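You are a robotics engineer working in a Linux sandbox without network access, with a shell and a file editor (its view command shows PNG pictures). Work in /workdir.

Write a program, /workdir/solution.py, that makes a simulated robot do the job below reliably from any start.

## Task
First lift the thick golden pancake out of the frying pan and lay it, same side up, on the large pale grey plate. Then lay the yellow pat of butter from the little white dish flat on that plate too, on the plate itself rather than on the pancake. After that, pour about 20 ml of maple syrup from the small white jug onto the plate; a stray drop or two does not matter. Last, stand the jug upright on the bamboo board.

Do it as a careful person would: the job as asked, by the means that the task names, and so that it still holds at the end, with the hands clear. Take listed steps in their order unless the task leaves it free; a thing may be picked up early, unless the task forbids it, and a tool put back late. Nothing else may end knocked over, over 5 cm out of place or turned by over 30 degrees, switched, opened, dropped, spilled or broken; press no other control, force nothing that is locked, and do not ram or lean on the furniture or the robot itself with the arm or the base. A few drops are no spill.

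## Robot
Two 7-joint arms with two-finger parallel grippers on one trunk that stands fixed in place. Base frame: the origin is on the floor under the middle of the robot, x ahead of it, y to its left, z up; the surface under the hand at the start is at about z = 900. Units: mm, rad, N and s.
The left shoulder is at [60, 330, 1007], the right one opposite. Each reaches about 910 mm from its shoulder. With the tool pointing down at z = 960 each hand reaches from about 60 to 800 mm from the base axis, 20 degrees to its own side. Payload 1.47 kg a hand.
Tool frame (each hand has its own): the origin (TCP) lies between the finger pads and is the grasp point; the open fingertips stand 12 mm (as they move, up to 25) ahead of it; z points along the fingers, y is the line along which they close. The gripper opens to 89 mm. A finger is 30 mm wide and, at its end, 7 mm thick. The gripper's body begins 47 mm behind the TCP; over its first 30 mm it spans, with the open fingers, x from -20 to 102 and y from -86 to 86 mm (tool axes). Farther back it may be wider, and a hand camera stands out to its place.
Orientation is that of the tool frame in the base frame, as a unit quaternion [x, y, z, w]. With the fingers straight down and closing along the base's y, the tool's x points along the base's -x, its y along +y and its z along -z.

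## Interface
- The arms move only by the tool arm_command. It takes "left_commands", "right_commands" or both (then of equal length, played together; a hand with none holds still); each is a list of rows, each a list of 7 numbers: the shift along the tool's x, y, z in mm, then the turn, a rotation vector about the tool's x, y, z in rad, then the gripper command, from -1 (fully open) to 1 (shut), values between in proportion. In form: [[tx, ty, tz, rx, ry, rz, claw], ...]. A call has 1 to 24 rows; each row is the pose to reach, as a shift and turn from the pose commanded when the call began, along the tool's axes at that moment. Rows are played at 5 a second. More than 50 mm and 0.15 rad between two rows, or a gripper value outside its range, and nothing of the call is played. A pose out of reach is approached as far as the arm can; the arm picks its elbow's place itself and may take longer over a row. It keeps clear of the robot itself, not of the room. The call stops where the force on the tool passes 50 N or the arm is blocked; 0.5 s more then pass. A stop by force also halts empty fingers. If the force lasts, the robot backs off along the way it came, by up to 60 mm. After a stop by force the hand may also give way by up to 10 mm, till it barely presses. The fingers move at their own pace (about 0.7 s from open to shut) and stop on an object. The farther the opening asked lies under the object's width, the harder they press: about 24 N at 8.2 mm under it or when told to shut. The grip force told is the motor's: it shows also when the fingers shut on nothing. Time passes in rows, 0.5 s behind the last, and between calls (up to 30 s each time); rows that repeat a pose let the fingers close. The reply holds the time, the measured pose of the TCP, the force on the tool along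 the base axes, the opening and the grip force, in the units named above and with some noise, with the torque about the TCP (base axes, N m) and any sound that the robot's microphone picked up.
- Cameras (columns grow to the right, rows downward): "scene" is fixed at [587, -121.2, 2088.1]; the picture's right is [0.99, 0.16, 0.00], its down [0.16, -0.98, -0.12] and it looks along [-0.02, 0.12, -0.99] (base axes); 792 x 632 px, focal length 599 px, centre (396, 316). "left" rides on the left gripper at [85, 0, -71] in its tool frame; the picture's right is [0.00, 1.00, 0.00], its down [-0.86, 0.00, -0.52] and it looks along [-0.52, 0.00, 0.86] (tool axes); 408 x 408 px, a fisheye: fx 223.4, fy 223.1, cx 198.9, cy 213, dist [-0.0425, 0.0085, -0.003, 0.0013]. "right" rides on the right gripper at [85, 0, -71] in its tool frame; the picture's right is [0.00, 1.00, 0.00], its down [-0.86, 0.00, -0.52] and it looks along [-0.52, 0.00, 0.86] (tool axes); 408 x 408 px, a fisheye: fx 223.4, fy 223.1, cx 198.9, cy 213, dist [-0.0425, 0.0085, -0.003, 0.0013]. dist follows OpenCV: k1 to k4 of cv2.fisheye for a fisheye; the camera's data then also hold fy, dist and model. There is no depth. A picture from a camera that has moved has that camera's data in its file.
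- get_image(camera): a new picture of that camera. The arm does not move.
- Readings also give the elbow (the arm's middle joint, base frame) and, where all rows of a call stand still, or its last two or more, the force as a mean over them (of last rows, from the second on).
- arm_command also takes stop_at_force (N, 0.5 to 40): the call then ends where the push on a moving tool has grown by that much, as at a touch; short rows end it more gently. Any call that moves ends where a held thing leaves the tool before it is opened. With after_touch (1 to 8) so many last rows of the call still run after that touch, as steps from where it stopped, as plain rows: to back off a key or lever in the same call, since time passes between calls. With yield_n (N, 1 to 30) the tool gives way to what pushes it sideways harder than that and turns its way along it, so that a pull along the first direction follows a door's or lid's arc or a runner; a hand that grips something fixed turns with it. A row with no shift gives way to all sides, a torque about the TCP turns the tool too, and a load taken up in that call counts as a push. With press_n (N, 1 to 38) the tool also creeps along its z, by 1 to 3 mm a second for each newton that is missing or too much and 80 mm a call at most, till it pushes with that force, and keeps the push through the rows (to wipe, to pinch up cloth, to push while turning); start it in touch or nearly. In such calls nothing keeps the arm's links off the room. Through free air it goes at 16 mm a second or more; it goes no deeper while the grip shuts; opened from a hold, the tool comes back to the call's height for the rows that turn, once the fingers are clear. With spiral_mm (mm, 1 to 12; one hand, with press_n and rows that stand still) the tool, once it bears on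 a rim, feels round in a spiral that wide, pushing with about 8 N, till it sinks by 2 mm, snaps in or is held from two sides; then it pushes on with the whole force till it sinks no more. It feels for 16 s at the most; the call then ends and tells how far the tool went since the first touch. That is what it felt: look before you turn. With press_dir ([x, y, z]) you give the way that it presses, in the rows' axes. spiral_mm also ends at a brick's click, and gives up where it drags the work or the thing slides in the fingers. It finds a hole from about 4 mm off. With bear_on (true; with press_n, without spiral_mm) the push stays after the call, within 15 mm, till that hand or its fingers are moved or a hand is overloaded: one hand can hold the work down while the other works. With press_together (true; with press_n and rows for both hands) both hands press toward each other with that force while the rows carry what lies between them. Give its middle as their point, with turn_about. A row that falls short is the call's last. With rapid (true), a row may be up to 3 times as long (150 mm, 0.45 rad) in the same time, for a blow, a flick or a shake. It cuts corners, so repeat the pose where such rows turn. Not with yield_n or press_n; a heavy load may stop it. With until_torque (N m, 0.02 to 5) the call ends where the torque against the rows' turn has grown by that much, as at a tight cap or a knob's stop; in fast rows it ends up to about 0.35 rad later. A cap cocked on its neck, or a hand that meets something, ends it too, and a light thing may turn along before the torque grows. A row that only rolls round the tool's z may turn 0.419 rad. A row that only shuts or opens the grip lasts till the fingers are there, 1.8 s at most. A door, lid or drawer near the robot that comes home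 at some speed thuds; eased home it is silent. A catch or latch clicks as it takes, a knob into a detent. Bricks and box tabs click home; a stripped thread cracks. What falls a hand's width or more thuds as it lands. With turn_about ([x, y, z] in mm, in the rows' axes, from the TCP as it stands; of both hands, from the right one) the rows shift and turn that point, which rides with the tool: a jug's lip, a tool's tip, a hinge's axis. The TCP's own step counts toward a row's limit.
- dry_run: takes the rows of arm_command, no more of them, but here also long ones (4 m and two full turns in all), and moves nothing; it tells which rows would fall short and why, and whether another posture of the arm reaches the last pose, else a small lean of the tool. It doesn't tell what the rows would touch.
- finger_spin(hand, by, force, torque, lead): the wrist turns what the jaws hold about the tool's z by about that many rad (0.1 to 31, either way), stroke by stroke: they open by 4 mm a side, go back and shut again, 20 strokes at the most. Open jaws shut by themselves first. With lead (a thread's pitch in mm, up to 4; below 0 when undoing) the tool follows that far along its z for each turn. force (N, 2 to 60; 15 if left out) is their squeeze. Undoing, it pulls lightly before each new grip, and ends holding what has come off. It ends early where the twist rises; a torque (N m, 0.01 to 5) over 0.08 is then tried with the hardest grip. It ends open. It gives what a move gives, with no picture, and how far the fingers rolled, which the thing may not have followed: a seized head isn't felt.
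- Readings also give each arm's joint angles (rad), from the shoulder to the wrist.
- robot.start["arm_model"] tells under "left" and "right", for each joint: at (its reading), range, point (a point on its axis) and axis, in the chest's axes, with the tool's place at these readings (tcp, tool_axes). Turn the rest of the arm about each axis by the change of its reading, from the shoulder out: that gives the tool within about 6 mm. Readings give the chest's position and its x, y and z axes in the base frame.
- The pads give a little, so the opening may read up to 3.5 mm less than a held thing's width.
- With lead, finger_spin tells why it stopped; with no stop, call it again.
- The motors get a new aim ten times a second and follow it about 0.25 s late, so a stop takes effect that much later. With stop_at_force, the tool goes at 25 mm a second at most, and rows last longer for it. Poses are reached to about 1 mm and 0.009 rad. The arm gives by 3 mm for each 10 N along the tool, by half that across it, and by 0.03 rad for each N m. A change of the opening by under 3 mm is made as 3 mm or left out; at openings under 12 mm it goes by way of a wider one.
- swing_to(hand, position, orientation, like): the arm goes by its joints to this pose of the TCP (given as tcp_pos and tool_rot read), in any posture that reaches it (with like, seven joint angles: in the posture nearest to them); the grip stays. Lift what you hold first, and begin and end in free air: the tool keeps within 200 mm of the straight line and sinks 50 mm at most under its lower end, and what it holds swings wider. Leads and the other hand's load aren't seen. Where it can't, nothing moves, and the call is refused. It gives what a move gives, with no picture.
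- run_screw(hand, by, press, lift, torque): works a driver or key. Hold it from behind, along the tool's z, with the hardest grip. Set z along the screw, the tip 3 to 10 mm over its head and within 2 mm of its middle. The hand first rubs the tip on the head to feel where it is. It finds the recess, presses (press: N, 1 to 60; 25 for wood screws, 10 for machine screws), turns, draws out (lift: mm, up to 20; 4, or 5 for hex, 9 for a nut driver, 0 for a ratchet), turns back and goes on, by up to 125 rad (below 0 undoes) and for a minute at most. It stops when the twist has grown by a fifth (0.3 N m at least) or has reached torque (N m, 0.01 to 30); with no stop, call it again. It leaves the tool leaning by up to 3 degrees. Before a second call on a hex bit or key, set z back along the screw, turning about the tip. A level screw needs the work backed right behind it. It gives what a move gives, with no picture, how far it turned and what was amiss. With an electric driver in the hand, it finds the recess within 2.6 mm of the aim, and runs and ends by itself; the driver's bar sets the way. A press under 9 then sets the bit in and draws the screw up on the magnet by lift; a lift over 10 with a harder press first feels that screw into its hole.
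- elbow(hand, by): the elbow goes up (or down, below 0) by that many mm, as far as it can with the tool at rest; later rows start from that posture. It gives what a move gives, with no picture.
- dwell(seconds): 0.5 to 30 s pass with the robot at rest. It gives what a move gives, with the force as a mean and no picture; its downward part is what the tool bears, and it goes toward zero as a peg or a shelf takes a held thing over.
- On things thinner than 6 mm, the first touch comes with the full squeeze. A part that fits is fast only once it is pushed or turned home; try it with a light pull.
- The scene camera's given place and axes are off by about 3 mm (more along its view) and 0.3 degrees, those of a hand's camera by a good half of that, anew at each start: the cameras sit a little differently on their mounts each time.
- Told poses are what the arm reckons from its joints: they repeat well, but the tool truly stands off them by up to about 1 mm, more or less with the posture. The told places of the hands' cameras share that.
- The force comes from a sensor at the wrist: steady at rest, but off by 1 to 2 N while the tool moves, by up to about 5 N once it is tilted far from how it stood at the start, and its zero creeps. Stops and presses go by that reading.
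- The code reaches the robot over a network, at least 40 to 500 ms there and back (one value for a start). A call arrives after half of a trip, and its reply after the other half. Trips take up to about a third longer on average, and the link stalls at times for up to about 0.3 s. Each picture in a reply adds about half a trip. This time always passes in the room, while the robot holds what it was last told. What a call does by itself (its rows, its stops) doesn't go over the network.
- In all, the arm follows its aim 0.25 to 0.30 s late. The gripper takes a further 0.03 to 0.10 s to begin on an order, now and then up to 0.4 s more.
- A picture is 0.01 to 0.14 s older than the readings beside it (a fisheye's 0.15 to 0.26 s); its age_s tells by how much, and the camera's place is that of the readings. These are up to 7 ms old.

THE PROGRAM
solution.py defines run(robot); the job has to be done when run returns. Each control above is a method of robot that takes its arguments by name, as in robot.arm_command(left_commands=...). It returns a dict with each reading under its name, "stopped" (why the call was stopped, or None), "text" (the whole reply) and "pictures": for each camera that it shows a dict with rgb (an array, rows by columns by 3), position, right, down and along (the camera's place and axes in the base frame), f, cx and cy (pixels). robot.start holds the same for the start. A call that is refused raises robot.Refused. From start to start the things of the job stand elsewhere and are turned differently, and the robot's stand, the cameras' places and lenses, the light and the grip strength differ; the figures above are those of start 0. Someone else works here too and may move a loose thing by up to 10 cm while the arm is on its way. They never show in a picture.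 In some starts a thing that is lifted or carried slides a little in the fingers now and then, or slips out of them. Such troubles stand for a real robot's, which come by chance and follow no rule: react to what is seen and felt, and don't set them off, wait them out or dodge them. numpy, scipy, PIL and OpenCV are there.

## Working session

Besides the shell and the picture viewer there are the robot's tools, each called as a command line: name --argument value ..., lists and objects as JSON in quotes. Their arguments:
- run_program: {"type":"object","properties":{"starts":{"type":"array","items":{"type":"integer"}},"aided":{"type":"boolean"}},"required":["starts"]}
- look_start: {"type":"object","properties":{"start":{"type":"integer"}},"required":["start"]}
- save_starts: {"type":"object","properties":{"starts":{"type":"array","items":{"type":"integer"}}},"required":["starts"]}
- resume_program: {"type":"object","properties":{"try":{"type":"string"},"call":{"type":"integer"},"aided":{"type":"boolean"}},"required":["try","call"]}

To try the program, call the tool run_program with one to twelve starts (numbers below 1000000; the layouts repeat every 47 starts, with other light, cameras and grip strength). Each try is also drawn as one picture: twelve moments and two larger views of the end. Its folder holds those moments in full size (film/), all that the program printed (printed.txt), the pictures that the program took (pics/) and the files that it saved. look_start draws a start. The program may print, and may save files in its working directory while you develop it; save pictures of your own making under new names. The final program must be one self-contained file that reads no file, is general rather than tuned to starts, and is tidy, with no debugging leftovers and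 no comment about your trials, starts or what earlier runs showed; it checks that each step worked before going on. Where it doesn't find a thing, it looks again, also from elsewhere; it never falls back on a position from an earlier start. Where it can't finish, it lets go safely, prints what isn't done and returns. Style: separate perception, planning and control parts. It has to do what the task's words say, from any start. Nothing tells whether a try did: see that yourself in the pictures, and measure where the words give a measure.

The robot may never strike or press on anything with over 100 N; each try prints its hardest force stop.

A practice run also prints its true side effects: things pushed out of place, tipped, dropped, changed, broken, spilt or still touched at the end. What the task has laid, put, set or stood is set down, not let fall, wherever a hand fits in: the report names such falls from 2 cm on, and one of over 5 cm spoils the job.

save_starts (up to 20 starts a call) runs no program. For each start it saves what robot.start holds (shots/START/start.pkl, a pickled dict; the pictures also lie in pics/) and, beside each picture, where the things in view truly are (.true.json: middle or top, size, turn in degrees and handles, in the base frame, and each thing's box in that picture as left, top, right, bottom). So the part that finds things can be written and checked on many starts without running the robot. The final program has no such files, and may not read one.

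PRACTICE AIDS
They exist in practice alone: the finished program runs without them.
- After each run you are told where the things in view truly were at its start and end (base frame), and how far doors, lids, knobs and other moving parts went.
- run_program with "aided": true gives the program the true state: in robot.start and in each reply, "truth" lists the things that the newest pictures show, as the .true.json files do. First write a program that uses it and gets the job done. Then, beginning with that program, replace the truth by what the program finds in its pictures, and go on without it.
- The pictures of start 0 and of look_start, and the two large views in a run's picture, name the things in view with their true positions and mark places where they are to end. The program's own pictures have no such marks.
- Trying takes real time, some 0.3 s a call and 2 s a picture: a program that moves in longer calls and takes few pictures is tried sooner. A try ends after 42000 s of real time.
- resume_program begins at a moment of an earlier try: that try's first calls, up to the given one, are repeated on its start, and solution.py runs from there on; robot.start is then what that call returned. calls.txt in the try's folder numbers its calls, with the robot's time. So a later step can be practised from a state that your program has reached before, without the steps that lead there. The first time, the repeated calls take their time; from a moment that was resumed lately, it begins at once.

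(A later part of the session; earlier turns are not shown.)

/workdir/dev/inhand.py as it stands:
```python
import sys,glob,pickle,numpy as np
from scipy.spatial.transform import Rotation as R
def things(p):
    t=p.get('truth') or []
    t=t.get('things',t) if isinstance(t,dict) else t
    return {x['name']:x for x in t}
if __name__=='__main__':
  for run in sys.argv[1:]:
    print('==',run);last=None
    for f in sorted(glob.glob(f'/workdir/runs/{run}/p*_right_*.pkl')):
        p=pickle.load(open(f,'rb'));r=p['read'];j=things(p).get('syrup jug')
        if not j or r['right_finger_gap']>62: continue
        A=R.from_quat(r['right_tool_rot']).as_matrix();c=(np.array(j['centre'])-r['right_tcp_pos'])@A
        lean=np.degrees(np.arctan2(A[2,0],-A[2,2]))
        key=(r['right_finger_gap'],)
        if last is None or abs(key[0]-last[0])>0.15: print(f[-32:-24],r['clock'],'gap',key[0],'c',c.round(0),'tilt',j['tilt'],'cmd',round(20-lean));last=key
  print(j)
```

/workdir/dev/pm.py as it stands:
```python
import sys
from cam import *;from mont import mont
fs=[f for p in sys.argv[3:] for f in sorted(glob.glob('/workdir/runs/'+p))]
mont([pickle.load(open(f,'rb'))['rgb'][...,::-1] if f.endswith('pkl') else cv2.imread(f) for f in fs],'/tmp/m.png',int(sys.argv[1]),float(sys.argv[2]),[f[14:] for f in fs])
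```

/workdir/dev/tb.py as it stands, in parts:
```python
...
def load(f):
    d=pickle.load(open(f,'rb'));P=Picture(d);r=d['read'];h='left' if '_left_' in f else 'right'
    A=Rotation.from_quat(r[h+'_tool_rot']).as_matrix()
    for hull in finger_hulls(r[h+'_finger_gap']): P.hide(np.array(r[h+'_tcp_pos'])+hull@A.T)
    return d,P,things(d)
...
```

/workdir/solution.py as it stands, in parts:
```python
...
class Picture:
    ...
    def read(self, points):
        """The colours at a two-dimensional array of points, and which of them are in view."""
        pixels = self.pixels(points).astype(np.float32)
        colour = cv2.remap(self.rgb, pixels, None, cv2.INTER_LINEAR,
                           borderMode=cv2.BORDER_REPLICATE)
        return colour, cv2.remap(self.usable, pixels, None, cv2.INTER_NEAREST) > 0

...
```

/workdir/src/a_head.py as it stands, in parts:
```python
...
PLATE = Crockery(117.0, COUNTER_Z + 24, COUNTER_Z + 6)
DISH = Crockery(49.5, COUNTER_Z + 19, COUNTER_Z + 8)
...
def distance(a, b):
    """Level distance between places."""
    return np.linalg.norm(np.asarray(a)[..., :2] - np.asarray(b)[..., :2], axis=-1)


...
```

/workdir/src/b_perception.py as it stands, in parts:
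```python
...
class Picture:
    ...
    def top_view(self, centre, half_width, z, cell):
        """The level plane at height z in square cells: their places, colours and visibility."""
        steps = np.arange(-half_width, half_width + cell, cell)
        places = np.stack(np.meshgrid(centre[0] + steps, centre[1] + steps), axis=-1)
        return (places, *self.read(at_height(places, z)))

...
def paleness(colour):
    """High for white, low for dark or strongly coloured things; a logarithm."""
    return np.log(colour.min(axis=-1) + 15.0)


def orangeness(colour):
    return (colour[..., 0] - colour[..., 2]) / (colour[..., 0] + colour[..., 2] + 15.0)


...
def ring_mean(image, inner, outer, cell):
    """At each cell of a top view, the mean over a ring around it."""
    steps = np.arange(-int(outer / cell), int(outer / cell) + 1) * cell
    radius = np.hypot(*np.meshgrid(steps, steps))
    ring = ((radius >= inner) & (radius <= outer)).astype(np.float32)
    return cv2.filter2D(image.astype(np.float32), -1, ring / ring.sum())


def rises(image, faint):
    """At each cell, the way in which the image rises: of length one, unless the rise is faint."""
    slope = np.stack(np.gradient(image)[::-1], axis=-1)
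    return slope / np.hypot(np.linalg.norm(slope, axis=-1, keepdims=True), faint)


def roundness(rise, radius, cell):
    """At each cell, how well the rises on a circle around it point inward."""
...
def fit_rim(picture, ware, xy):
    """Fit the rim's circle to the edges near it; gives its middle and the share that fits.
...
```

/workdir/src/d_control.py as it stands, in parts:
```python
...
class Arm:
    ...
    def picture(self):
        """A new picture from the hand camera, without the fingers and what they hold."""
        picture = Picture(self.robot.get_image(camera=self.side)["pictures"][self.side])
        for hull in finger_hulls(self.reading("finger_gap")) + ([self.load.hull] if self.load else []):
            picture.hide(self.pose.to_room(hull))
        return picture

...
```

run_program --starts '[6,15,16,17,18,19,20,22,23,24]' --aided true

```text
start 6: the program ran to its end; ended at 170 s after 110 calls; force stops 0; side effects: none; picture: runs/021_start6/film.png
truly, at the start (base frame, mm): golden pancake middle [749.0, 409.0, 960.0]; serving plate middle [362.0, 156.0, 912.0], turned -93.0 degrees; butter pat middle [370.0, 400.0, 914.0]; syrup jug middle [294.0, -39.0, 940.0], turned -84.0 degrees; bamboo board top [662.0, -110.0, 918.0], turned -90.0 degrees; butter dish middle [370.0, 400.0, 910.0], turned -90.0 degrees
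truly, at the end (base frame, mm): golden pancake middle [404.0, 174.0, 922.0]; serving plate middle [362.0, 156.0, 912.0], turned -93.0 degrees; butter pat middle [316.0, 195.0, 912.0]; syrup jug middle [638.0, -82.0, 958.0], turned -158.0 degrees; bamboo board top [662.0, -110.0, 918.0], turned -90.0 degrees; butter dish middle [370.0, 400.0, 910.0], turned -90.0 degrees; back right knob middle [577.0, 495.0, 916.0], turned to 0.0 degrees (shut 0.0, open 160.0); small dark pancake middle [592.0, -478.0, 929.0]; back left knob middle [577.0, 575.0, 916.0], turned to 0.0 degrees (shut 0.0, open 160.0); front right knob middle [577.0, 415.0, 916.0], turned to 0.0 degrees (shut 0.0, open 160.0); oven temperature dial middle [237.0, 365.0, 806.0], turned to 0.0 degrees (shut 0.0, open 260.0)
truly, parts that move: back right knob turns from 0 (shut) to 160 (open) degrees: 0 at the start, 0 to 0 on the way, 0 at the end; back left knob turns from 0 (shut) to 160 (open) degrees: 0 at the start, 0 to 0 on the way, 0 at the end; front right knob turns from 0 (shut) to 160 (open) degrees: 0 at the start, 0 to 0 on the way, 0 at the end; oven temperature dial turns from 0 (shut) to 260 (open) degrees: 0 at the start, 0 to 0 on the way, 0 at the end; front left knob turns from 0 (shut) to 160 (open) degrees: 0 at the start, 0 to 0 on the way, 0 at the end; oven mode dial turns from 0 (shut) to 270 (open) degrees: 0 at the start, 0 to 0 on the way, 0 at the end; top kitchen unit drawer slides from 0 (shut) to 475 (open) mm: 0 at the start, 0 to 0 on the way, 0 at the end; second kitchen unit drawer slides from 0 (shut) to 475 (open) mm: 0 at the start, 0 to 0 on the way, 0 at the end
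Poured about 20 ml of syrup.
All done.

start 15: the program ran to its end; ended at 185 s after 118 calls; force stops 0; side effects: none; picture: runs/021_start15/film.png
truly, at the start (base frame, mm): golden pancake middle [749.0, 359.0, 960.0]; serving plate middle [390.0, 150.0, 912.0], turned -90.0 degrees; butter pat middle [370.0, 350.0, 914.0]; syrup jug middle [342.0, -80.0, 940.0], turned 6.0 degrees; bamboo board top [662.0, -160.0, 918.0], turned -90.0 degrees; butter dish middle [370.0, 350.0, 910.0], turned -90.0 degrees; bamboo board middle [662.0, -160.0, 909.0], turned -90.0 degrees; top kitchen unit drawer middle [497.0, -92.0, 778.0], slid to 0.0 (shut 0.0, open 475.0); fork middle [650.0, -202.0, 929.0], turned -2.0 degrees; spoon middle [650.0, -245.0, 927.0], turned 1.0 degrees
truly, at the end (base frame, mm): golden pancake middle [434.0, 166.0, 922.0]; serving plate middle [390.0, 150.0, 912.0], turned -90.0 degrees; butter pat middle [345.0, 191.0, 912.0]; syrup jug middle [645.0, -131.0, 958.0], turned -160.0 degrees; bamboo board top [662.0, -160.0, 918.0], turned -90.0 degrees; butter dish middle [370.0, 350.0, 910.0], turned -90.0 degrees; back left knob middle [577.0, 525.0, 916.0], turned to 0.0 degrees (shut 0.0, open 160.0); small dark pancake middle [592.0, -528.0, 929.0]; back right knob middle [577.0, 445.0, 916.0], turned to 0.0 degrees (shut 0.0, open 160.0); front left knob middle [577.0, 605.0, 916.0], turned to 0.0 degrees (shut 0.0, open 160.0); front right knob middle [577.0, 365.0, 916.0], turned to 0.0 degrees (shut 0.0, open 160.0); oven mode dial middle [237.0, 655.0, 806.0], turned to 0.0 degrees (shut 0.0, open 270.0); oven temperature dial middle [237.0, 315.0, 806.0], turned to 0.0 degrees (shut 0.0, open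 260.0)
truly, parts that move: top kitchen unit drawer slides from 0 (shut) to 475 (open) mm: 0 at the start, 0 to 0 on the way, 0 at the end; back left knob turns from 0 (shut) to 160 (open) degrees: 0 at the start, 0 to 0 on the way, 0 at the end; back right knob turns from 0 (shut) to 160 (open) degrees: 0 at the start, 0 to 0 on the way, 0 at the end; front left knob turns from 0 (shut) to 160 (open) degrees: 0 at the start, 0 to 0 on the way, 0 at the end; front right knob turns from 0 (shut) to 160 (open) degrees: 0 at the start, 0 to 0 on the way, 0 at the end; oven mode dial turns from 0 (shut) to 270 (open) degrees: 0 at the start, 0 to 0 on the way, 0 at the end; oven temperature dial turns from 0 (shut) to 260 (open) degrees: 0 at the start, 0 to 0 on the way, 0 at the end
Poured about 20 ml of syrup.
All done.

start 16: the program ran to its end; ended at 168 s after 111 calls; force stops 0; side effects: none; picture: runs/021_start16/film.png
truly, at the start (base frame, mm): golden pancake middle [799.0, 359.0, 960.0]; serving plate middle [440.0, 150.0, 912.0], turned -90.0 degrees; butter pat middle [420.0, 350.0, 914.0]; syrup jug middle [455.0, -231.0, 940.0], turned 92.0 degrees; bamboo board top [712.0, -160.0, 918.0], turned -90.0 degrees; butter dish middle [420.0, 350.0, 910.0], turned -90.0 degrees
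truly, at the end (base frame, mm): golden pancake middle [482.0, 165.0, 922.0]; serving plate middle [440.0, 150.0, 912.0], turned -90.0 degrees; butter pat middle [393.0, 192.0, 912.0]; syrup jug middle [690.0, -127.0, 958.0], turned -165.0 degrees; bamboo board top [712.0, -160.0, 918.0], turned -90.0 degrees; butter dish middle [420.0, 350.0, 910.0], turned -90.0 degrees; oven mode dial middle [287.0, 655.0, 806.0], turned to 0.0 degrees (shut 0.0, open 270.0); back left knob middle [627.0, 525.0, 916.0], turned to 0.0 degrees (shut 0.0, open 160.0); oven temperature dial middle [287.0, 315.0, 806.0], turned to 0.0 degrees (shut 0.0, open 260.0); back right knob middle [627.0, 445.0, 916.0], turned to 0.0 degrees (shut 0.0, open 160.0); small dark pancake middle [642.0, -528.0, 929.0]; front left knob middle [627.0, 605.0, 916.0], turned to 0.0 degrees (shut 0.0, open 160.0)
truly, parts that move: oven mode dial turns from 0 (shut) to 270 (open) degrees: 0 at the start, 0 to 0 on the way, 0 at the end; back left knob turns from 0 (shut) to 160 (open) degrees: 0 at the start, 0 to 0 on the way, 0 at the end; oven temperature dial turns from 0 (shut) to 260 (open) degrees: 0 at the start, 0 to 0 on the way, 0 at the end; back right knob turns from 0 (shut) to 160 (open) degrees: 0 at the start, 0 to 0 on the way, 0 at the end; front left knob turns from 0 (shut) to 160 (open) degrees: 0 at the start, 0 to 0 on the way, 0 at the end; front right knob turns from 0 (shut) to 160 (open) degrees: 0 at the start, 0 to 0 on the way, 0 at the end; top kitchen unit drawer slides from 0 (shut) to 475 (open) mm: 0 at the start, 0 to 0 on the way, 0 at the end; second kitchen unit drawer slides from 0 (shut) to 475 (open) mm: 0 at the start, 0 to 0 on the way, 0 at the end
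Poured about 19 ml of syrup.
All done.

start 17: the program ran to its end; ended at 177 s after 116 calls; force stops 0; side effects: none; picture: runs/021_start17/film.png
truly, at the start (base frame, mm): golden pancake middle [749.0, 359.0, 960.0]; serving plate middle [358.0, 144.0, 912.0], turned 78.0 degrees; butter pat middle [370.0, 350.0, 914.0]; syrup jug middle [300.0, -183.0, 940.0], turned -144.0 degrees; bamboo board top [662.0, -160.0, 918.0], turned -90.0 degrees; bamboo board middle [662.0, -160.0, 909.0], turned -90.0 degrees; fork middle [650.0, -202.0, 929.0], turned -2.0 degrees; butter dish middle [370.0, 350.0, 910.0], turned -90.0 degrees; top kitchen unit drawer middle [497.0, -92.0, 778.0], slid to 0.0 (shut 0.0, open 475.0); spoon middle [650.0, -245.0, 927.0], turned 1.0 degrees
truly, at the end (base frame, mm): golden pancake middle [400.0, 160.0, 922.0]; serving plate middle [358.0, 144.0, 912.0], turned 78.0 degrees; butter pat middle [316.0, 184.0, 912.0]; syrup jug middle [638.0, -131.0, 958.0], turned -162.0 degrees; bamboo board top [662.0, -160.0, 918.0], turned -90.0 degrees; butter dish middle [370.0, 350.0, 910.0], turned -90.0 degrees; back left knob middle [577.0, 525.0, 916.0], turned to 0.0 degrees (shut 0.0, open 160.0); small dark pancake middle [592.0, -528.0, 929.0]; back right knob middle [577.0, 445.0, 916.0], turned to 0.0 degrees (shut 0.0, open 160.0); front left knob middle [577.0, 605.0, 916.0], turned to 0.0 degrees (shut 0.0, open 160.0); front right knob middle [577.0, 365.0, 916.0], turned to 0.0 degrees (shut 0.0, open 160.0)
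truly, parts that move: top kitchen unit drawer slides from 0 (shut) to 475 (open) mm: 0 at the start, 0 to 0 on the way, 0 at the end; back left knob turns from 0 (shut) to 160 (open) degrees: 0 at the start, 0 to 0 on the way, 0 at the end; back right knob turns from 0 (shut) to 160 (open) degrees: 0 at the start, 0 to 0 on the way, 0 at the end; front left knob turns from 0 (shut) to 160 (open) degrees: 0 at the start, 0 to 0 on the way, 0 at the end; front right knob turns from 0 (shut) to 160 (open) degrees: 0 at the start, 0 to 0 on the way, 0 at the end; oven mode dial turns from 0 (shut) to 270 (open) degrees: 0 at the start, 0 to 0 on the way, 0 at the end; oven temperature dial turns from 0 (shut) to 260 (open) degrees: 0 at the start, 0 to 0 on the way, 0 at the end
Poured about 20 ml of syrup.
All done.

start 18: the program ran to its end; ended at 177 s after 117 calls; force stops 0; side effects: none; picture: runs/021_start18/film.png
truly, at the start (base frame, mm): golden pancake middle [749.0, 409.0, 960.0]; serving plate middle [363.0, 202.0, 912.0], turned 89.0 degrees; butter pat middle [370.0, 400.0, 914.0]; syrup jug middle [385.0, -72.0, 940.0], turned 133.0 degrees; bamboo board top [662.0, -110.0, 918.0], turned -90.0 degrees; butter dish middle [370.0, 400.0, 910.0], turned -90.0 degrees; top kitchen unit drawer middle [497.0, -42.0, 778.0], slid to 0.0 (shut 0.0, open 475.0)
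truly, at the end (base frame, mm): golden pancake middle [406.0, 217.0, 922.0]; serving plate middle [363.0, 202.0, 912.0], turned 89.0 degrees; butter pat middle [314.0, 243.0, 912.0]; syrup jug middle [644.0, -81.0, 958.0], turned -157.0 degrees; bamboo board top [662.0, -110.0, 918.0], turned -90.0 degrees; butter dish middle [370.0, 400.0, 910.0], turned -90.0 degrees; back right knob middle [577.0, 495.0, 916.0], turned to 0.0 degrees (shut 0.0, open 160.0); small dark pancake middle [592.0, -478.0, 929.0]; back left knob middle [577.0, 575.0, 916.0], turned to 0.0 degrees (shut 0.0, open 160.0); front right knob middle [577.0, 415.0, 916.0], turned to 0.0 degrees (shut 0.0, open 160.0); front left knob middle [577.0, 655.0, 916.0], turned to 0.0 degrees (shut 0.0, open 160.0)
truly, parts that move: top kitchen unit drawer slides from 0 (shut) to 475 (open) mm: 0 at the start, 0 to 0 on the way, 0 at the end; back right knob turns from 0 (shut) to 160 (open) degrees: 0 at the start, 0 to 0 on the way, 0 at the end; back left knob turns from 0 (shut) to 160 (open) degrees: 0 at the start, 0 to 0 on the way, 0 at the end; front right knob turns from 0 (shut) to 160 (open) degrees: 0 at the start, 0 to 0 on the way, 0 at the end; oven temperature dial turns from 0 (shut) to 260 (open) degrees: 0 at the start, 0 to 0 on the way, 0 at the end; front left knob turns from 0 (shut) to 160 (open) degrees: 0 at the start, 0 to 0 on the way, 0 at the end; oven mode dial turns from 0 (shut) to 270 (open) degrees: 0 at the start, 0 to 0 on the way, 0 at the end; second kitchen unit drawer slides from 0 (shut) to 475 (open) mm: 0 at the start, 0 to 0 on the way, 0 at the end
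Poured about 21 ml of syrup.
All done.

start 19: the program ran to its end; ended at 178 s after 113 calls; force stops 0; side effects: none; picture: runs/021_start19/film.png
truly, at the start (base frame, mm): golden pancake middle [749.0, 309.0, 960.0]; serving plate middle [390.0, 100.0, 912.0], turned -90.0 degrees; butter pat middle [370.0, 300.0, 914.0]; syrup jug middle [329.0, -95.0, 940.0], turned -47.0 degrees; bamboo board top [662.0, -210.0, 918.0], turned -90.0 degrees; butter dish middle [370.0, 300.0, 910.0], turned -90.0 degrees; top kitchen unit drawer middle [497.0, -142.0, 778.0], slid to 0.0 (shut 0.0, open 475.0); front right knob middle [577.0, 315.0, 916.0], turned to 0.0 degrees (shut 0.0, open 160.0)
truly, at the end (base frame, mm): golden pancake middle [435.0, 116.0, 922.0]; serving plate middle [390.0, 100.0, 912.0], turned -90.0 degrees; butter pat middle [343.0, 145.0, 912.0]; syrup jug middle [644.0, -178.0, 958.0], turned -164.0 degrees; bamboo board top [662.0, -210.0, 918.0], turned -90.0 degrees; butter dish middle [370.0, 300.0, 910.0], turned -90.0 degrees; back left knob middle [577.0, 475.0, 916.0], turned to 0.0 degrees (shut 0.0, open 160.0); front left knob middle [577.0, 555.0, 916.0], turned to 0.0 degrees (shut 0.0, open 160.0); small dark pancake middle [592.0, -578.0, 929.0]; back right knob middle [577.0, 395.0, 916.0], turned to 0.0 degrees (shut 0.0, open 160.0); front right knob middle [577.0, 315.0, 916.0], turned to 0.0 degrees (shut 0.0, open 160.0)
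truly, parts that move: top kitchen unit drawer slides from 0 (shut) to 475 (open) mm: 0 at the start, 0 to 0 on the way, 0 at the end; front right knob turns from 0 (shut) to 160 (open) degrees: 0 at the start, 0 to 0 on the way, 0 at the end; back left knob turns from 0 (shut) to 160 (open) degrees: 0 at the start, 0 to 0 on the way, 0 at the end; front left knob turns from 0 (shut) to 160 (open) degrees: 0 at the start, 0 to 0 on the way, 0 at the end; back right knob turns from 0 (shut) to 160 (open) degrees: 0 at the start, 0 to 0 on the way, 0 at the end; oven mode dial turns from 0 (shut) to 270 (open) degrees: 0 at the start, 0 to 0 on the way, 0 at the end; oven temperature dial turns from 0 (shut) to 260 (open) degrees: 0 at the start, 0 to 0 on the way, 0 at the end; second kitchen unit drawer slides from 0 (shut) to 475 (open) mm: 0 at the start, 0 to 0 on the way, 0 at the end
Poured about 20 ml of syrup.
All done.

start 20: the program ran to its end; ended at 205 s after 125 calls; force stops 0; side effects: none; picture: runs/021_start20/film.png
truly, at the start (base frame, mm): golden pancake middle [749.0, 309.0, 960.0]; serving plate middle [390.0, 100.0, 912.0], turned -90.0 degrees; butter pat middle [370.0, 300.0, 914.0]; syrup jug middle [340.0, -165.0, 940.0], turned -32.0 degrees; bamboo board top [662.0, -210.0, 918.0], turned -90.0 degrees; butter dish middle [370.0, 300.0, 910.0], turned -90.0 degrees; bamboo board middle [662.0, -210.0, 909.0], turned -90.0 degrees; top kitchen unit drawer middle [497.0, -142.0, 778.0], slid to 0.0 (shut 0.0, open 475.0); fork middle [650.0, -252.0, 929.0], turned -2.0 degrees; front right knob middle [577.0, 315.0, 916.0], turned to 0.0 degrees (shut 0.0, open 160.0); spoon middle [650.0, -295.0, 927.0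], turned 1.0 degrees; oven temperature dial middle [237.0, 265.0, 806.0], turned to 0.0 degrees (shut 0.0, open 260.0); back right knob middle [577.0, 395.0, 916.0], turned to 0.0 degrees (shut 0.0, open 160.0)
truly, at the end (base frame, mm): golden pancake middle [434.0, 116.0, 922.0]; serving plate middle [390.0, 100.0, 912.0], turned -90.0 degrees; butter pat middle [355.0, 140.0, 912.0]; syrup jug middle [671.0, -176.0, 958.0], turned -170.0 degrees; bamboo board top [662.0, -210.0, 918.0], turned -90.0 degrees; butter dish middle [369.0, 304.0, 910.0], turned -91.0 degrees; back left knob middle [577.0, 475.0, 916.0], turned to 0.0 degrees (shut 0.0, open 160.0); front left knob middle [577.0, 555.0, 916.0], turned to 0.0 degrees (shut 0.0, open 160.0); small dark pancake middle [592.0, -578.0, 929.0]; back right knob middle [577.0, 395.0, 916.0], turned to 0.0 degrees (shut 0.0, open 160.0); front right knob middle [577.0, 315.0, 916.0], turned to 0.0 degrees (shut 0.0, open 160.0)
truly, parts that move: top kitchen unit drawer slides from 0 (shut) to 475 (open) mm: 0 at the start, 0 to 0 on the way, 0 at the end; front right knob turns from 0 (shut) to 160 (open) degrees: 0 at the start, 0 to 0 on the way, 0 at the end; oven temperature dial turns from 0 (shut) to 260 (open) degrees: 0 at the start, 0 to 0 on the way, 0 at the end; back right knob turns from 0 (shut) to 160 (open) degrees: 0 at the start, 0 to 0 on the way, 0 at the end; back left knob turns from 0 (shut) to 160 (open) degrees: 0 at the start, 0 to 0 on the way, 0 at the end; front left knob turns from 0 (shut) to 160 (open) degrees: 0 at the start, 0 to 0 on the way, 0 at the end; oven mode dial turns from 0 (shut) to 270 (open) degrees: 0 at the start, 0 to 0 on the way, 0 at the end; oven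 door turns from 0 (shut) to 88 (open) degrees: -0 at the start, -0 to -0 on the way, -0 at the end
Could not lay the butter on the plate at this attempt: the fingers met something on their way to the butter
Poured about 21 ml of syrup.
All done.

start 22: the program ran to its end; ended at 196 s after 112 calls; force stops 0; side effects: none; picture: runs/021_start22/film.png
truly, at the start (base frame, mm): golden pancake middle [799.0, 359.0, 960.0]; serving plate middle [414.0, 134.0, 912.0], turned 176.0 degrees; butter pat middle [420.0, 350.0, 914.0]; syrup jug middle [380.0, -125.0, 940.0], turned -10.0 degrees; bamboo board top [712.0, -160.0, 918.0], turned -90.0 degrees; butter dish middle [420.0, 350.0, 910.0], turned -90.0 degrees
truly, at the end (base frame, mm): golden pancake middle [458.0, 149.0, 922.0]; serving plate middle [414.0, 134.0, 912.0], turned 176.0 degrees; butter pat middle [371.0, 175.0, 912.0]; syrup jug middle [705.0, -130.0, 958.0], turned -163.0 degrees; bamboo board top [712.0, -160.0, 918.0], turned -90.0 degrees; butter dish middle [420.0, 350.0, 910.0], turned -90.0 degrees; oven mode dial middle [287.0, 655.0, 806.0], turned to 0.0 degrees (shut 0.0, open 270.0); back left knob middle [627.0, 525.0, 916.0], turned to 0.0 degrees (shut 0.0, open 160.0); oven temperature dial middle [287.0, 315.0, 806.0], turned to 0.0 degrees (shut 0.0, open 260.0); back right knob middle [627.0, 445.0, 916.0], turned to 0.0 degrees (shut 0.0, open 160.0); small dark pancake middle [642.0, -528.0, 929.0]; front left knob middle [627.0, 605.0, 916.0], turned to 0.0 degrees (shut 0.0, open 160.0)
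truly, parts that move: oven mode dial turns from 0 (shut) to 270 (open) degrees: 0 at the start, 0 to 0 on the way, 0 at the end; back left knob turns from 0 (shut) to 160 (open) degrees: 0 at the start, 0 to 0 on the way, 0 at the end; oven temperature dial turns from 0 (shut) to 260 (open) degrees: 0 at the start, 0 to 0 on the way, 0 at the end; back right knob turns from 0 (shut) to 160 (open) degrees: 0 at the start, 0 to 0 on the way, 0 at the end; front left knob turns from 0 (shut) to 160 (open) degrees: 0 at the start, 0 to 0 on the way, 0 at the end; front right knob turns from 0 (shut) to 160 (open) degrees: 0 at the start, 0 to 0 on the way, 0 at the end; top kitchen unit drawer slides from 0 (shut) to 475 (open) mm: 0 at the start, 0 to 0 on the way, 0 at the end; second kitchen unit drawer slides from 0 (shut) to 475 (open) mm: 0 at the start, 0 to 0 on the way, 0 at the end
Poured about 20 ml of syrup.
All done.

start 23: the program ran to its end; ended at 161 s after 110 calls; force stops 0; side effects: none; picture: runs/021_start23/film.png
truly, at the start (base frame, mm): golden pancake middle [749.0, 309.0, 960.0]; serving plate middle [350.0, 103.0, 912.0], turned -6.0 degrees; butter pat middle [370.0, 300.0, 914.0]; syrup jug middle [353.0, -185.0, 940.0], turned -144.0 degrees; bamboo board top [662.0, -210.0, 918.0], turned -90.0 degrees; butter dish middle [370.0, 300.0, 910.0], turned -90.0 degrees; bamboo board middle [662.0, -210.0, 909.0], turned -90.0 degrees; fork middle [650.0, -252.0, 929.0], turned -2.0 degrees
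truly, at the end (base frame, mm): golden pancake middle [394.0, 117.0, 922.0]; serving plate middle [350.0, 103.0, 912.0], turned -6.0 degrees; butter pat middle [308.0, 148.0, 912.0]; syrup jug middle [648.0, -173.0, 958.0], turned -172.0 degrees; bamboo board top [662.0, -210.0, 918.0], turned -90.0 degrees; butter dish middle [370.0, 300.0, 910.0], turned -90.0 degrees; back left knob middle [577.0, 475.0, 916.0], turned to 0.0 degrees (shut 0.0, open 160.0); front left knob middle [577.0, 555.0, 916.0], turned to 0.0 degrees (shut 0.0, open 160.0); small dark pancake middle [592.0, -578.0, 929.0]; back right knob middle [577.0, 395.0, 916.0], turned to 0.0 degrees (shut 0.0, open 160.0); front right knob middle [577.0, 315.0, 916.0], turned to 0.0 degrees (shut 0.0, open 160.0)
truly, parts that move: back left knob turns from 0 (shut) to 160 (open) degrees: 0 at the start, 0 to 0 on the way, 0 at the end; front left knob turns from 0 (shut) to 160 (open) degrees: 0 at the start, 0 to 0 on the way, 0 at the end; back right knob turns from 0 (shut) to 160 (open) degrees: 0 at the start, 0 to 0 on the way, 0 at the end; oven mode dial turns from 0 (shut) to 270 (open) degrees: 0 at the start, 0 to 0 on the way, 0 at the end; front right knob turns from 0 (shut) to 160 (open) degrees: 0 at the start, 0 to 0 on the way, 0 at the end; oven temperature dial turns from 0 (shut) to 260 (open) degrees: 0 at the start, 0 to 0 on the way, 0 at the end; top kitchen unit drawer slides from 0 (shut) to 475 (open) mm: 0 at the start, 0 to 0 on the way, 0 at the end
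Poured about 20 ml of syrup.
All done.

start 24: the program ran to its end; ended at 183 s after 114 calls; force stops 0; side effects: none; picture: runs/021_start24/film.png
truly, at the start (base frame, mm): golden pancake middle [749.0, 409.0, 960.0]; serving plate middle [359.0, 135.0, 912.0], turned -80.0 degrees; butter pat middle [370.0, 400.0, 914.0]; syrup jug middle [430.0, -105.0, 940.0], turned 53.0 degrees; bamboo board top [662.0, -110.0, 918.0], turned -90.0 degrees; butter dish middle [370.0, 400.0, 910.0], turned -90.0 degrees
truly, at the end (base frame, mm): golden pancake middle [401.0, 152.0, 922.0]; serving plate middle [359.0, 135.0, 912.0], turned -80.0 degrees; butter pat middle [317.0, 176.0, 912.0]; syrup jug middle [643.0, -82.0, 958.0], turned -146.0 degrees; bamboo board top [662.0, -110.0, 918.0], turned -90.0 degrees; butter dish middle [370.0, 400.0, 910.0], turned -90.0 degrees; back right knob middle [577.0, 495.0, 916.0], turned to 0.0 degrees (shut 0.0, open 160.0); small dark pancake middle [592.0, -478.0, 929.0]; back left knob middle [577.0, 575.0, 916.0], turned to 0.0 degrees (shut 0.0, open 160.0); front right knob middle [577.0, 415.0, 916.0], turned to 0.0 degrees (shut 0.0, open 160.0); front left knob middle [577.0, 655.0, 916.0], turned to 0.0 degrees (shut 0.0, open 160.0)
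truly, parts that move: back right knob turns from 0 (shut) to 160 (open) degrees: 0 at the start, 0 to 0 on the way, 0 at the end; back left knob turns from 0 (shut) to 160 (open) degrees: 0 at the start, 0 to 0 on the way, 0 at the end; front right knob turns from 0 (shut) to 160 (open) degrees: 0 at the start, 0 to 0 on the way, 0 at the end; oven temperature dial turns from 0 (shut) to 260 (open) degrees: 0 at the start, 0 to 0 on the way, 0 at the end; front left knob turns from 0 (shut) to 160 (open) degrees: 0 at the start, 0 to 0 on the way, 0 at the end; oven mode dial turns from 0 (shut) to 270 (open) degrees: 0 at the start, 0 to 0 on the way, 0 at the end; top kitchen unit drawer slides from 0 (shut) to 475 (open) mm: 0 at the start, 0 to 0 on the way, 0 at the end; second kitchen unit drawer slides from 0 (shut) to 475 (open) mm: 0 at the start, 0 to 0 on the way, 0 at the end
Poured about 20 ml of syrup.
All done.
```

```bash
cd /workdir; cp solution.py /tmp/sol_021.py; awk '/serve_butter/{f=1} /lay_butter/{f=0} f' runs/021_start20/log.txt | sed -e 's/pancake=.*pat=/pat=/' -e 's/jug=.*//' | cut -c1-125 | head -30; cat > dev/margins.py <<'E'
import sys,glob,re
for run in sorted(r for p in sys.argv[1:] for r in glob.glob('/workdir/runs/'+p)):
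    L=open(run+'/log.txt').read().split('\n');q=lambda n:[m.group(1) for l in L if n in l and (m:=re.search(r'\[([0-9.]+)',l))]
    met=[];tr='?'
    for l in L:
        if m:=re.search(r'jug=\S+/(\d+)',l):tr=m.group(1)
        if 'METER' in l and float(l.split()[2])>0: met.append(f"{tr}:{l.split()[2]}>{l.split()[3]}")
    gaps=[float(l.split(' gap ')[1].split()[0]) for l in L if 'wait<pour' in l]
    none=[l.split()[0] for i,l in enumerate(L) if ' None' in l and 'puddle' not in L[i+1]]
    print(run[14:].replace('_start','/'),'b',min(q('find_butter'),default=None),'j',min(q('find_jug'),default=None),'gap',gaps[-1:],*met,none or '')
E
python dev/margins.py '021*'
```

```text
30 46.8 travel<serve_butter l 366 300 993 Fz -0.1 gap 88.7 0.0 
31 PIC 10 left pat=370,300,914 
    find_dish None  0.01s
    find_butter None [0.17, 0.15, 0.15, 0.16, 0.12, 0.12] 0.07s
    find_butter 369.8 298.9 900 yaw 7 [0.96, 0.25, 0.25, 0.21, 0.25, 0.21] 0.08s
32 48.3 travel<serve_butter l 369 304 986 Fz 0.0 gap 88.7 0.1 
33 PIC 11 left pat=370,300,914 
    find_dish None  0.01s
    find_butter None [0.16, 0.14, 0.14, 0.16, 0.11, 0.12] 0.06s
    find_butter 369.8 298.4 900 yaw 6 [0.96, 0.23, 0.26, 0.26, 0.18, 0.26] 0.07s
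34 50.1 set_gap<pick_butter l 369 304 986 Fz 0.1 gap 42.5 0.1 
35 51.6 pick_butter<serve_butter l 369 303 952 Fz -0.3 gap 42.5 0.0 
36 53.7 pick_butter<serve_butter l 370 303 936 Fz 1.2 gap 42.5 0.1 : the force on the tool changed by as much as w
37 55.0 set_gap<recover l 370 303 936 Fz 1.7 gap 89.6 0.0 
38 56.8 rise<recover l 369 302 1030 Fz 0.0 gap 88.7 0.0 
39 57.9 travel<serve_butter l 370 304 986 Fz 0.8 gap 88.7 0.0 
40 PIC 12 left pat=369,305,914 
    find_dish 368.9 301.7 908 yaw 0  0.01s
    find_butter 368.9 301.6 908 yaw 4 [0.96, 0.12, 0.15, 0.13, 0.15, 0.22] 0.05s
41 59.1 travel<serve_butter l 368 306 994 Fz 0.0 gap 88.7 0.1 
42 PIC 13 left pat=369,305,914 
    find_dish 369.2 302.3 908 yaw 0  0.01s
    find_butter 369.3 302.1 908 yaw 4 [0.96, 0.12, 0.14, 0.22, 0.16, 0.15] 0.05s
43 60.8 set_gap<pick_butter l 368 306 994 Fz 0.0 gap 41.9 0.1 
44 62.3 pick_butter<serve_butter l 369 306 959 Fz 0.2 gap 41.9 0.0 
45 64.4 pick_butter<serve_butter l 369 306 939 Fz 0.5 gap 41.9 0.0 
46 65.5 set_gap<pick_butter l 369 306 939 Fz 0.8 gap 25.2 1.1 
47 66.7 wait<feels_something r 300 -500 1197 Fz 0.0 gap 88.7 0.0 
48 67.9 wait<feels_something r 300 -500 1197 Fz -0.1 gap 88.7 0.1 
49 69.1 wait<feels_something r 300 -500 1197 Fz -0.1 gap 88.7 0.2 
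021/15 b 0.73 j 0.59 gap [59.7] 64:4.8>7.2 67:11.5>13.9 70:18.8>20.5 
021/16 b 0.73 j 0.74 gap [59.7] 55:1.0>3.4 58:7.4>10.1 61:16.4>17.7 62:17.1>19.2 
021/17 b 0.59 j 0.72 gap [59.5] 61:2.1>4.5 64:7.3>10.7 67:15.8>17.8 68:18.6>20.4 
021/18 b 0.77 j 0.55 gap [59.7] 59:4.1>6.5 62:15.2>15.0 64:18.9>20.5 
021/19 b 0.83 j 0.57 gap [59.7] 58:1.1>3.5 61:7.9>10.3 64:15.7>17.5 65:17.6>20.0 
021/20 b 0.16 j 0.65 gap [59.2] 59:3.3>5.7 61:12.1>13.3 64:20.7>21.2 ['find_dish', 'find_butter', 'find_dish', 'find_butter']
021/22 b 0.91 j 0.8 gap [59.5] 55:1.3>3.7 58:5.5>9.5 61:15.5>16.9 62:17.7>20.0 
021/23 b 0.87 j 0.57 gap [59.2] 55:3.6>6.0 58:11.1>13.1 60:18.6>20.3 
021/24 b 0.93 j 0.56 gap [59.2] 61:5.9>8.3 64:11.9>14.8 66:18.7>20.4 
021/6 b 0.79 j 0.72 gap [59.7] 58:3.5>5.9 61:11.6>13.3 64:18.7>20.4 
```

```bash
cd /workdir/dev; cat > t5.py <<'E'
from tb import *
def probe(picture,near,ware):
    cell=2.5
    places, colour, seen = picture.top_view(near, 20 + ware.radius + 15, ware.rim_z, cell)
    rise = rises(ndimage.gaussian_filter(paleness(colour), 0.7), 0.06) * seen[..., None]
    sm=(np.linalg.norm(rise, axis=-1) < 0.7);gr=(np.abs(orangeness(colour)) < 0.12)
    sc=roundness(rise, ware.radius, cell)*(distance(places,near)<15);i=np.unravel_index(sc.argmax(),sc.shape)
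    return [round(float(v),2) for v in (sc[i],*[ring_mean(~seen|m,0,ware.radius-8,cell)[i] for m in (sm&gr,sm,gr)],fit_rim(picture,ware,places[i])[1])]
for name,ware,pats in (('butter dish',DISH,['p*_left_serve_butter.pkl']),('serving plate',PLATE,['p*_inspect_plate.pkl','p*_left_bring*.pkl','p*_right_bring*.pkl'])):
  for pat in pats:
    R=[]
    for f in sorted(glob.glob('/workdir/runs/0[1-9]*/'+pat)):
        if int(f[14:17])<16:continue
        d,P,T=load(f)
        if name not in T:continue
        c=np.array(T[name]['centre'][:2])
        if distance(P.position,c)>(50 if ware is DISH else 130) or P.position[2]>1160:continue
        R.append((probe(P,c,ware),f[14:33]))
    print(name,pat,len(R))
    for k in (0,1,4): print('  ',k,*sorted(R,key=lambda r:r[0][k])[:3])
E
python t5.py; python pm.py 3 1.0 '021_start20/p01[02]*pkl'
```

```text
butter dish p*_left_serve_butter.pkl 70
   0 ([0.76, 0.59, 0.7, 0.87, 1.0], '021_start17/p011_le') ([0.76, 0.62, 0.72, 0.88, 1.0], '021_start18/p010_le') ([0.79, 0.66, 0.78, 0.88, 1.0], '020_start12/p010_le')
   1 ([0.86, 0.33, 0.64, 0.65, 1.0], '021_start20/p012_le') ([0.88, 0.34, 0.64, 0.66, 1.0], '021_start20/p011_le') ([0.9, 0.35, 0.67, 0.66, 1.0], '021_start20/p010_le')
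   4 ([0.87, 0.58, 0.64, 0.88, 1.0], '016_start0/p010_lef') ([0.91, 0.59, 0.65, 0.89, 1.0], '016_start0/p011_lef') ([0.85, 0.59, 0.65, 0.89, 1.0], '016_start11/p010_le')
serving plate p*_inspect_plate.pkl 170
   0 ([0.43, 0.97, 0.97, 1.0, 1.0], '016_start25/p002_le') ([0.44, 0.78, 0.88, 0.87, 1.0], '016_start25/p009_le') ([0.44, 0.77, 0.87, 0.86, 1.0], '016_start25/p016_le')
   1 ([0.55, 0.65, 0.76, 0.84, 1.0], '021_start20/p016_le') ([0.55, 0.65, 0.75, 0.84, 1.0], '021_start20/p017_le') ([0.73, 0.68, 0.77, 0.84, 1.0], '020_start21/p014_le')
   4 ([0.71, 0.75, 0.85, 0.84, 0.95], '020_start13/p015_le') ([0.71, 0.95, 0.95, 1.0, 0.96], '016_start13/p001_le') ([0.72, 0.78, 0.86, 0.86, 0.96], '016_start13/p007_le')
serving plate p*_left_bring*.pkl 112
   0 ([0.33, 0.85, 0.93, 0.88, 0.97], '021_start23/p013_le') ([0.35, 0.85, 0.93, 0.88, 1.0], '021_start23/p012_le') ([0.36, 0.72, 0.89, 0.76, 1.0], '016_start25/p007_le')
   1 ([0.47, 0.64, 0.89, 0.67, 1.0], '021_start17/p005_le') ([0.46, 0.64, 0.89, 0.67, 1.0], '021_start17/p006_le') ([0.46, 0.65, 0.85, 0.69, 0.98], '020_start10/p005_le')
   4 ([0.45, 0.83, 0.92, 0.86, 0.89], '017_start8/p012_lef') ([0.44, 0.83, 0.92, 0.86, 0.89], '017_start8/p013_lef') ([0.4, 0.66, 0.92, 0.68, 0.91], '021_start24/p005_le')
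serving plate p*_right_bring*.pkl 169
   0 ([0.41, 0.78, 0.88, 0.86, 0.99], '017_start2/p019_rig') ([0.42, 0.73, 0.83, 0.86, 1.0], '021_start18/p021_ri') ([0.43, 0.78, 0.89, 0.86, 1.0], '017_start2/p020_rig')
   1 ([0.82, 0.65, 0.78, 0.83, 0.87], '016_start0/p086_rig') ([0.81, 0.66, 0.78, 0.83, 0.87], '016_start0/p065_rig') ([0.81, 0.66, 0.78, 0.83, 0.86], '016_start0/p066_rig')
   4 ([0.44, 0.71, 0.81, 0.86, 0.69], '021_start18/p019_ri') ([0.81, 0.66, 0.78, 0.83, 0.86], '016_start0/p066_rig') ([0.81, 0.66, 0.78, 0.83, 0.87], '016_start0/p065_rig')
```

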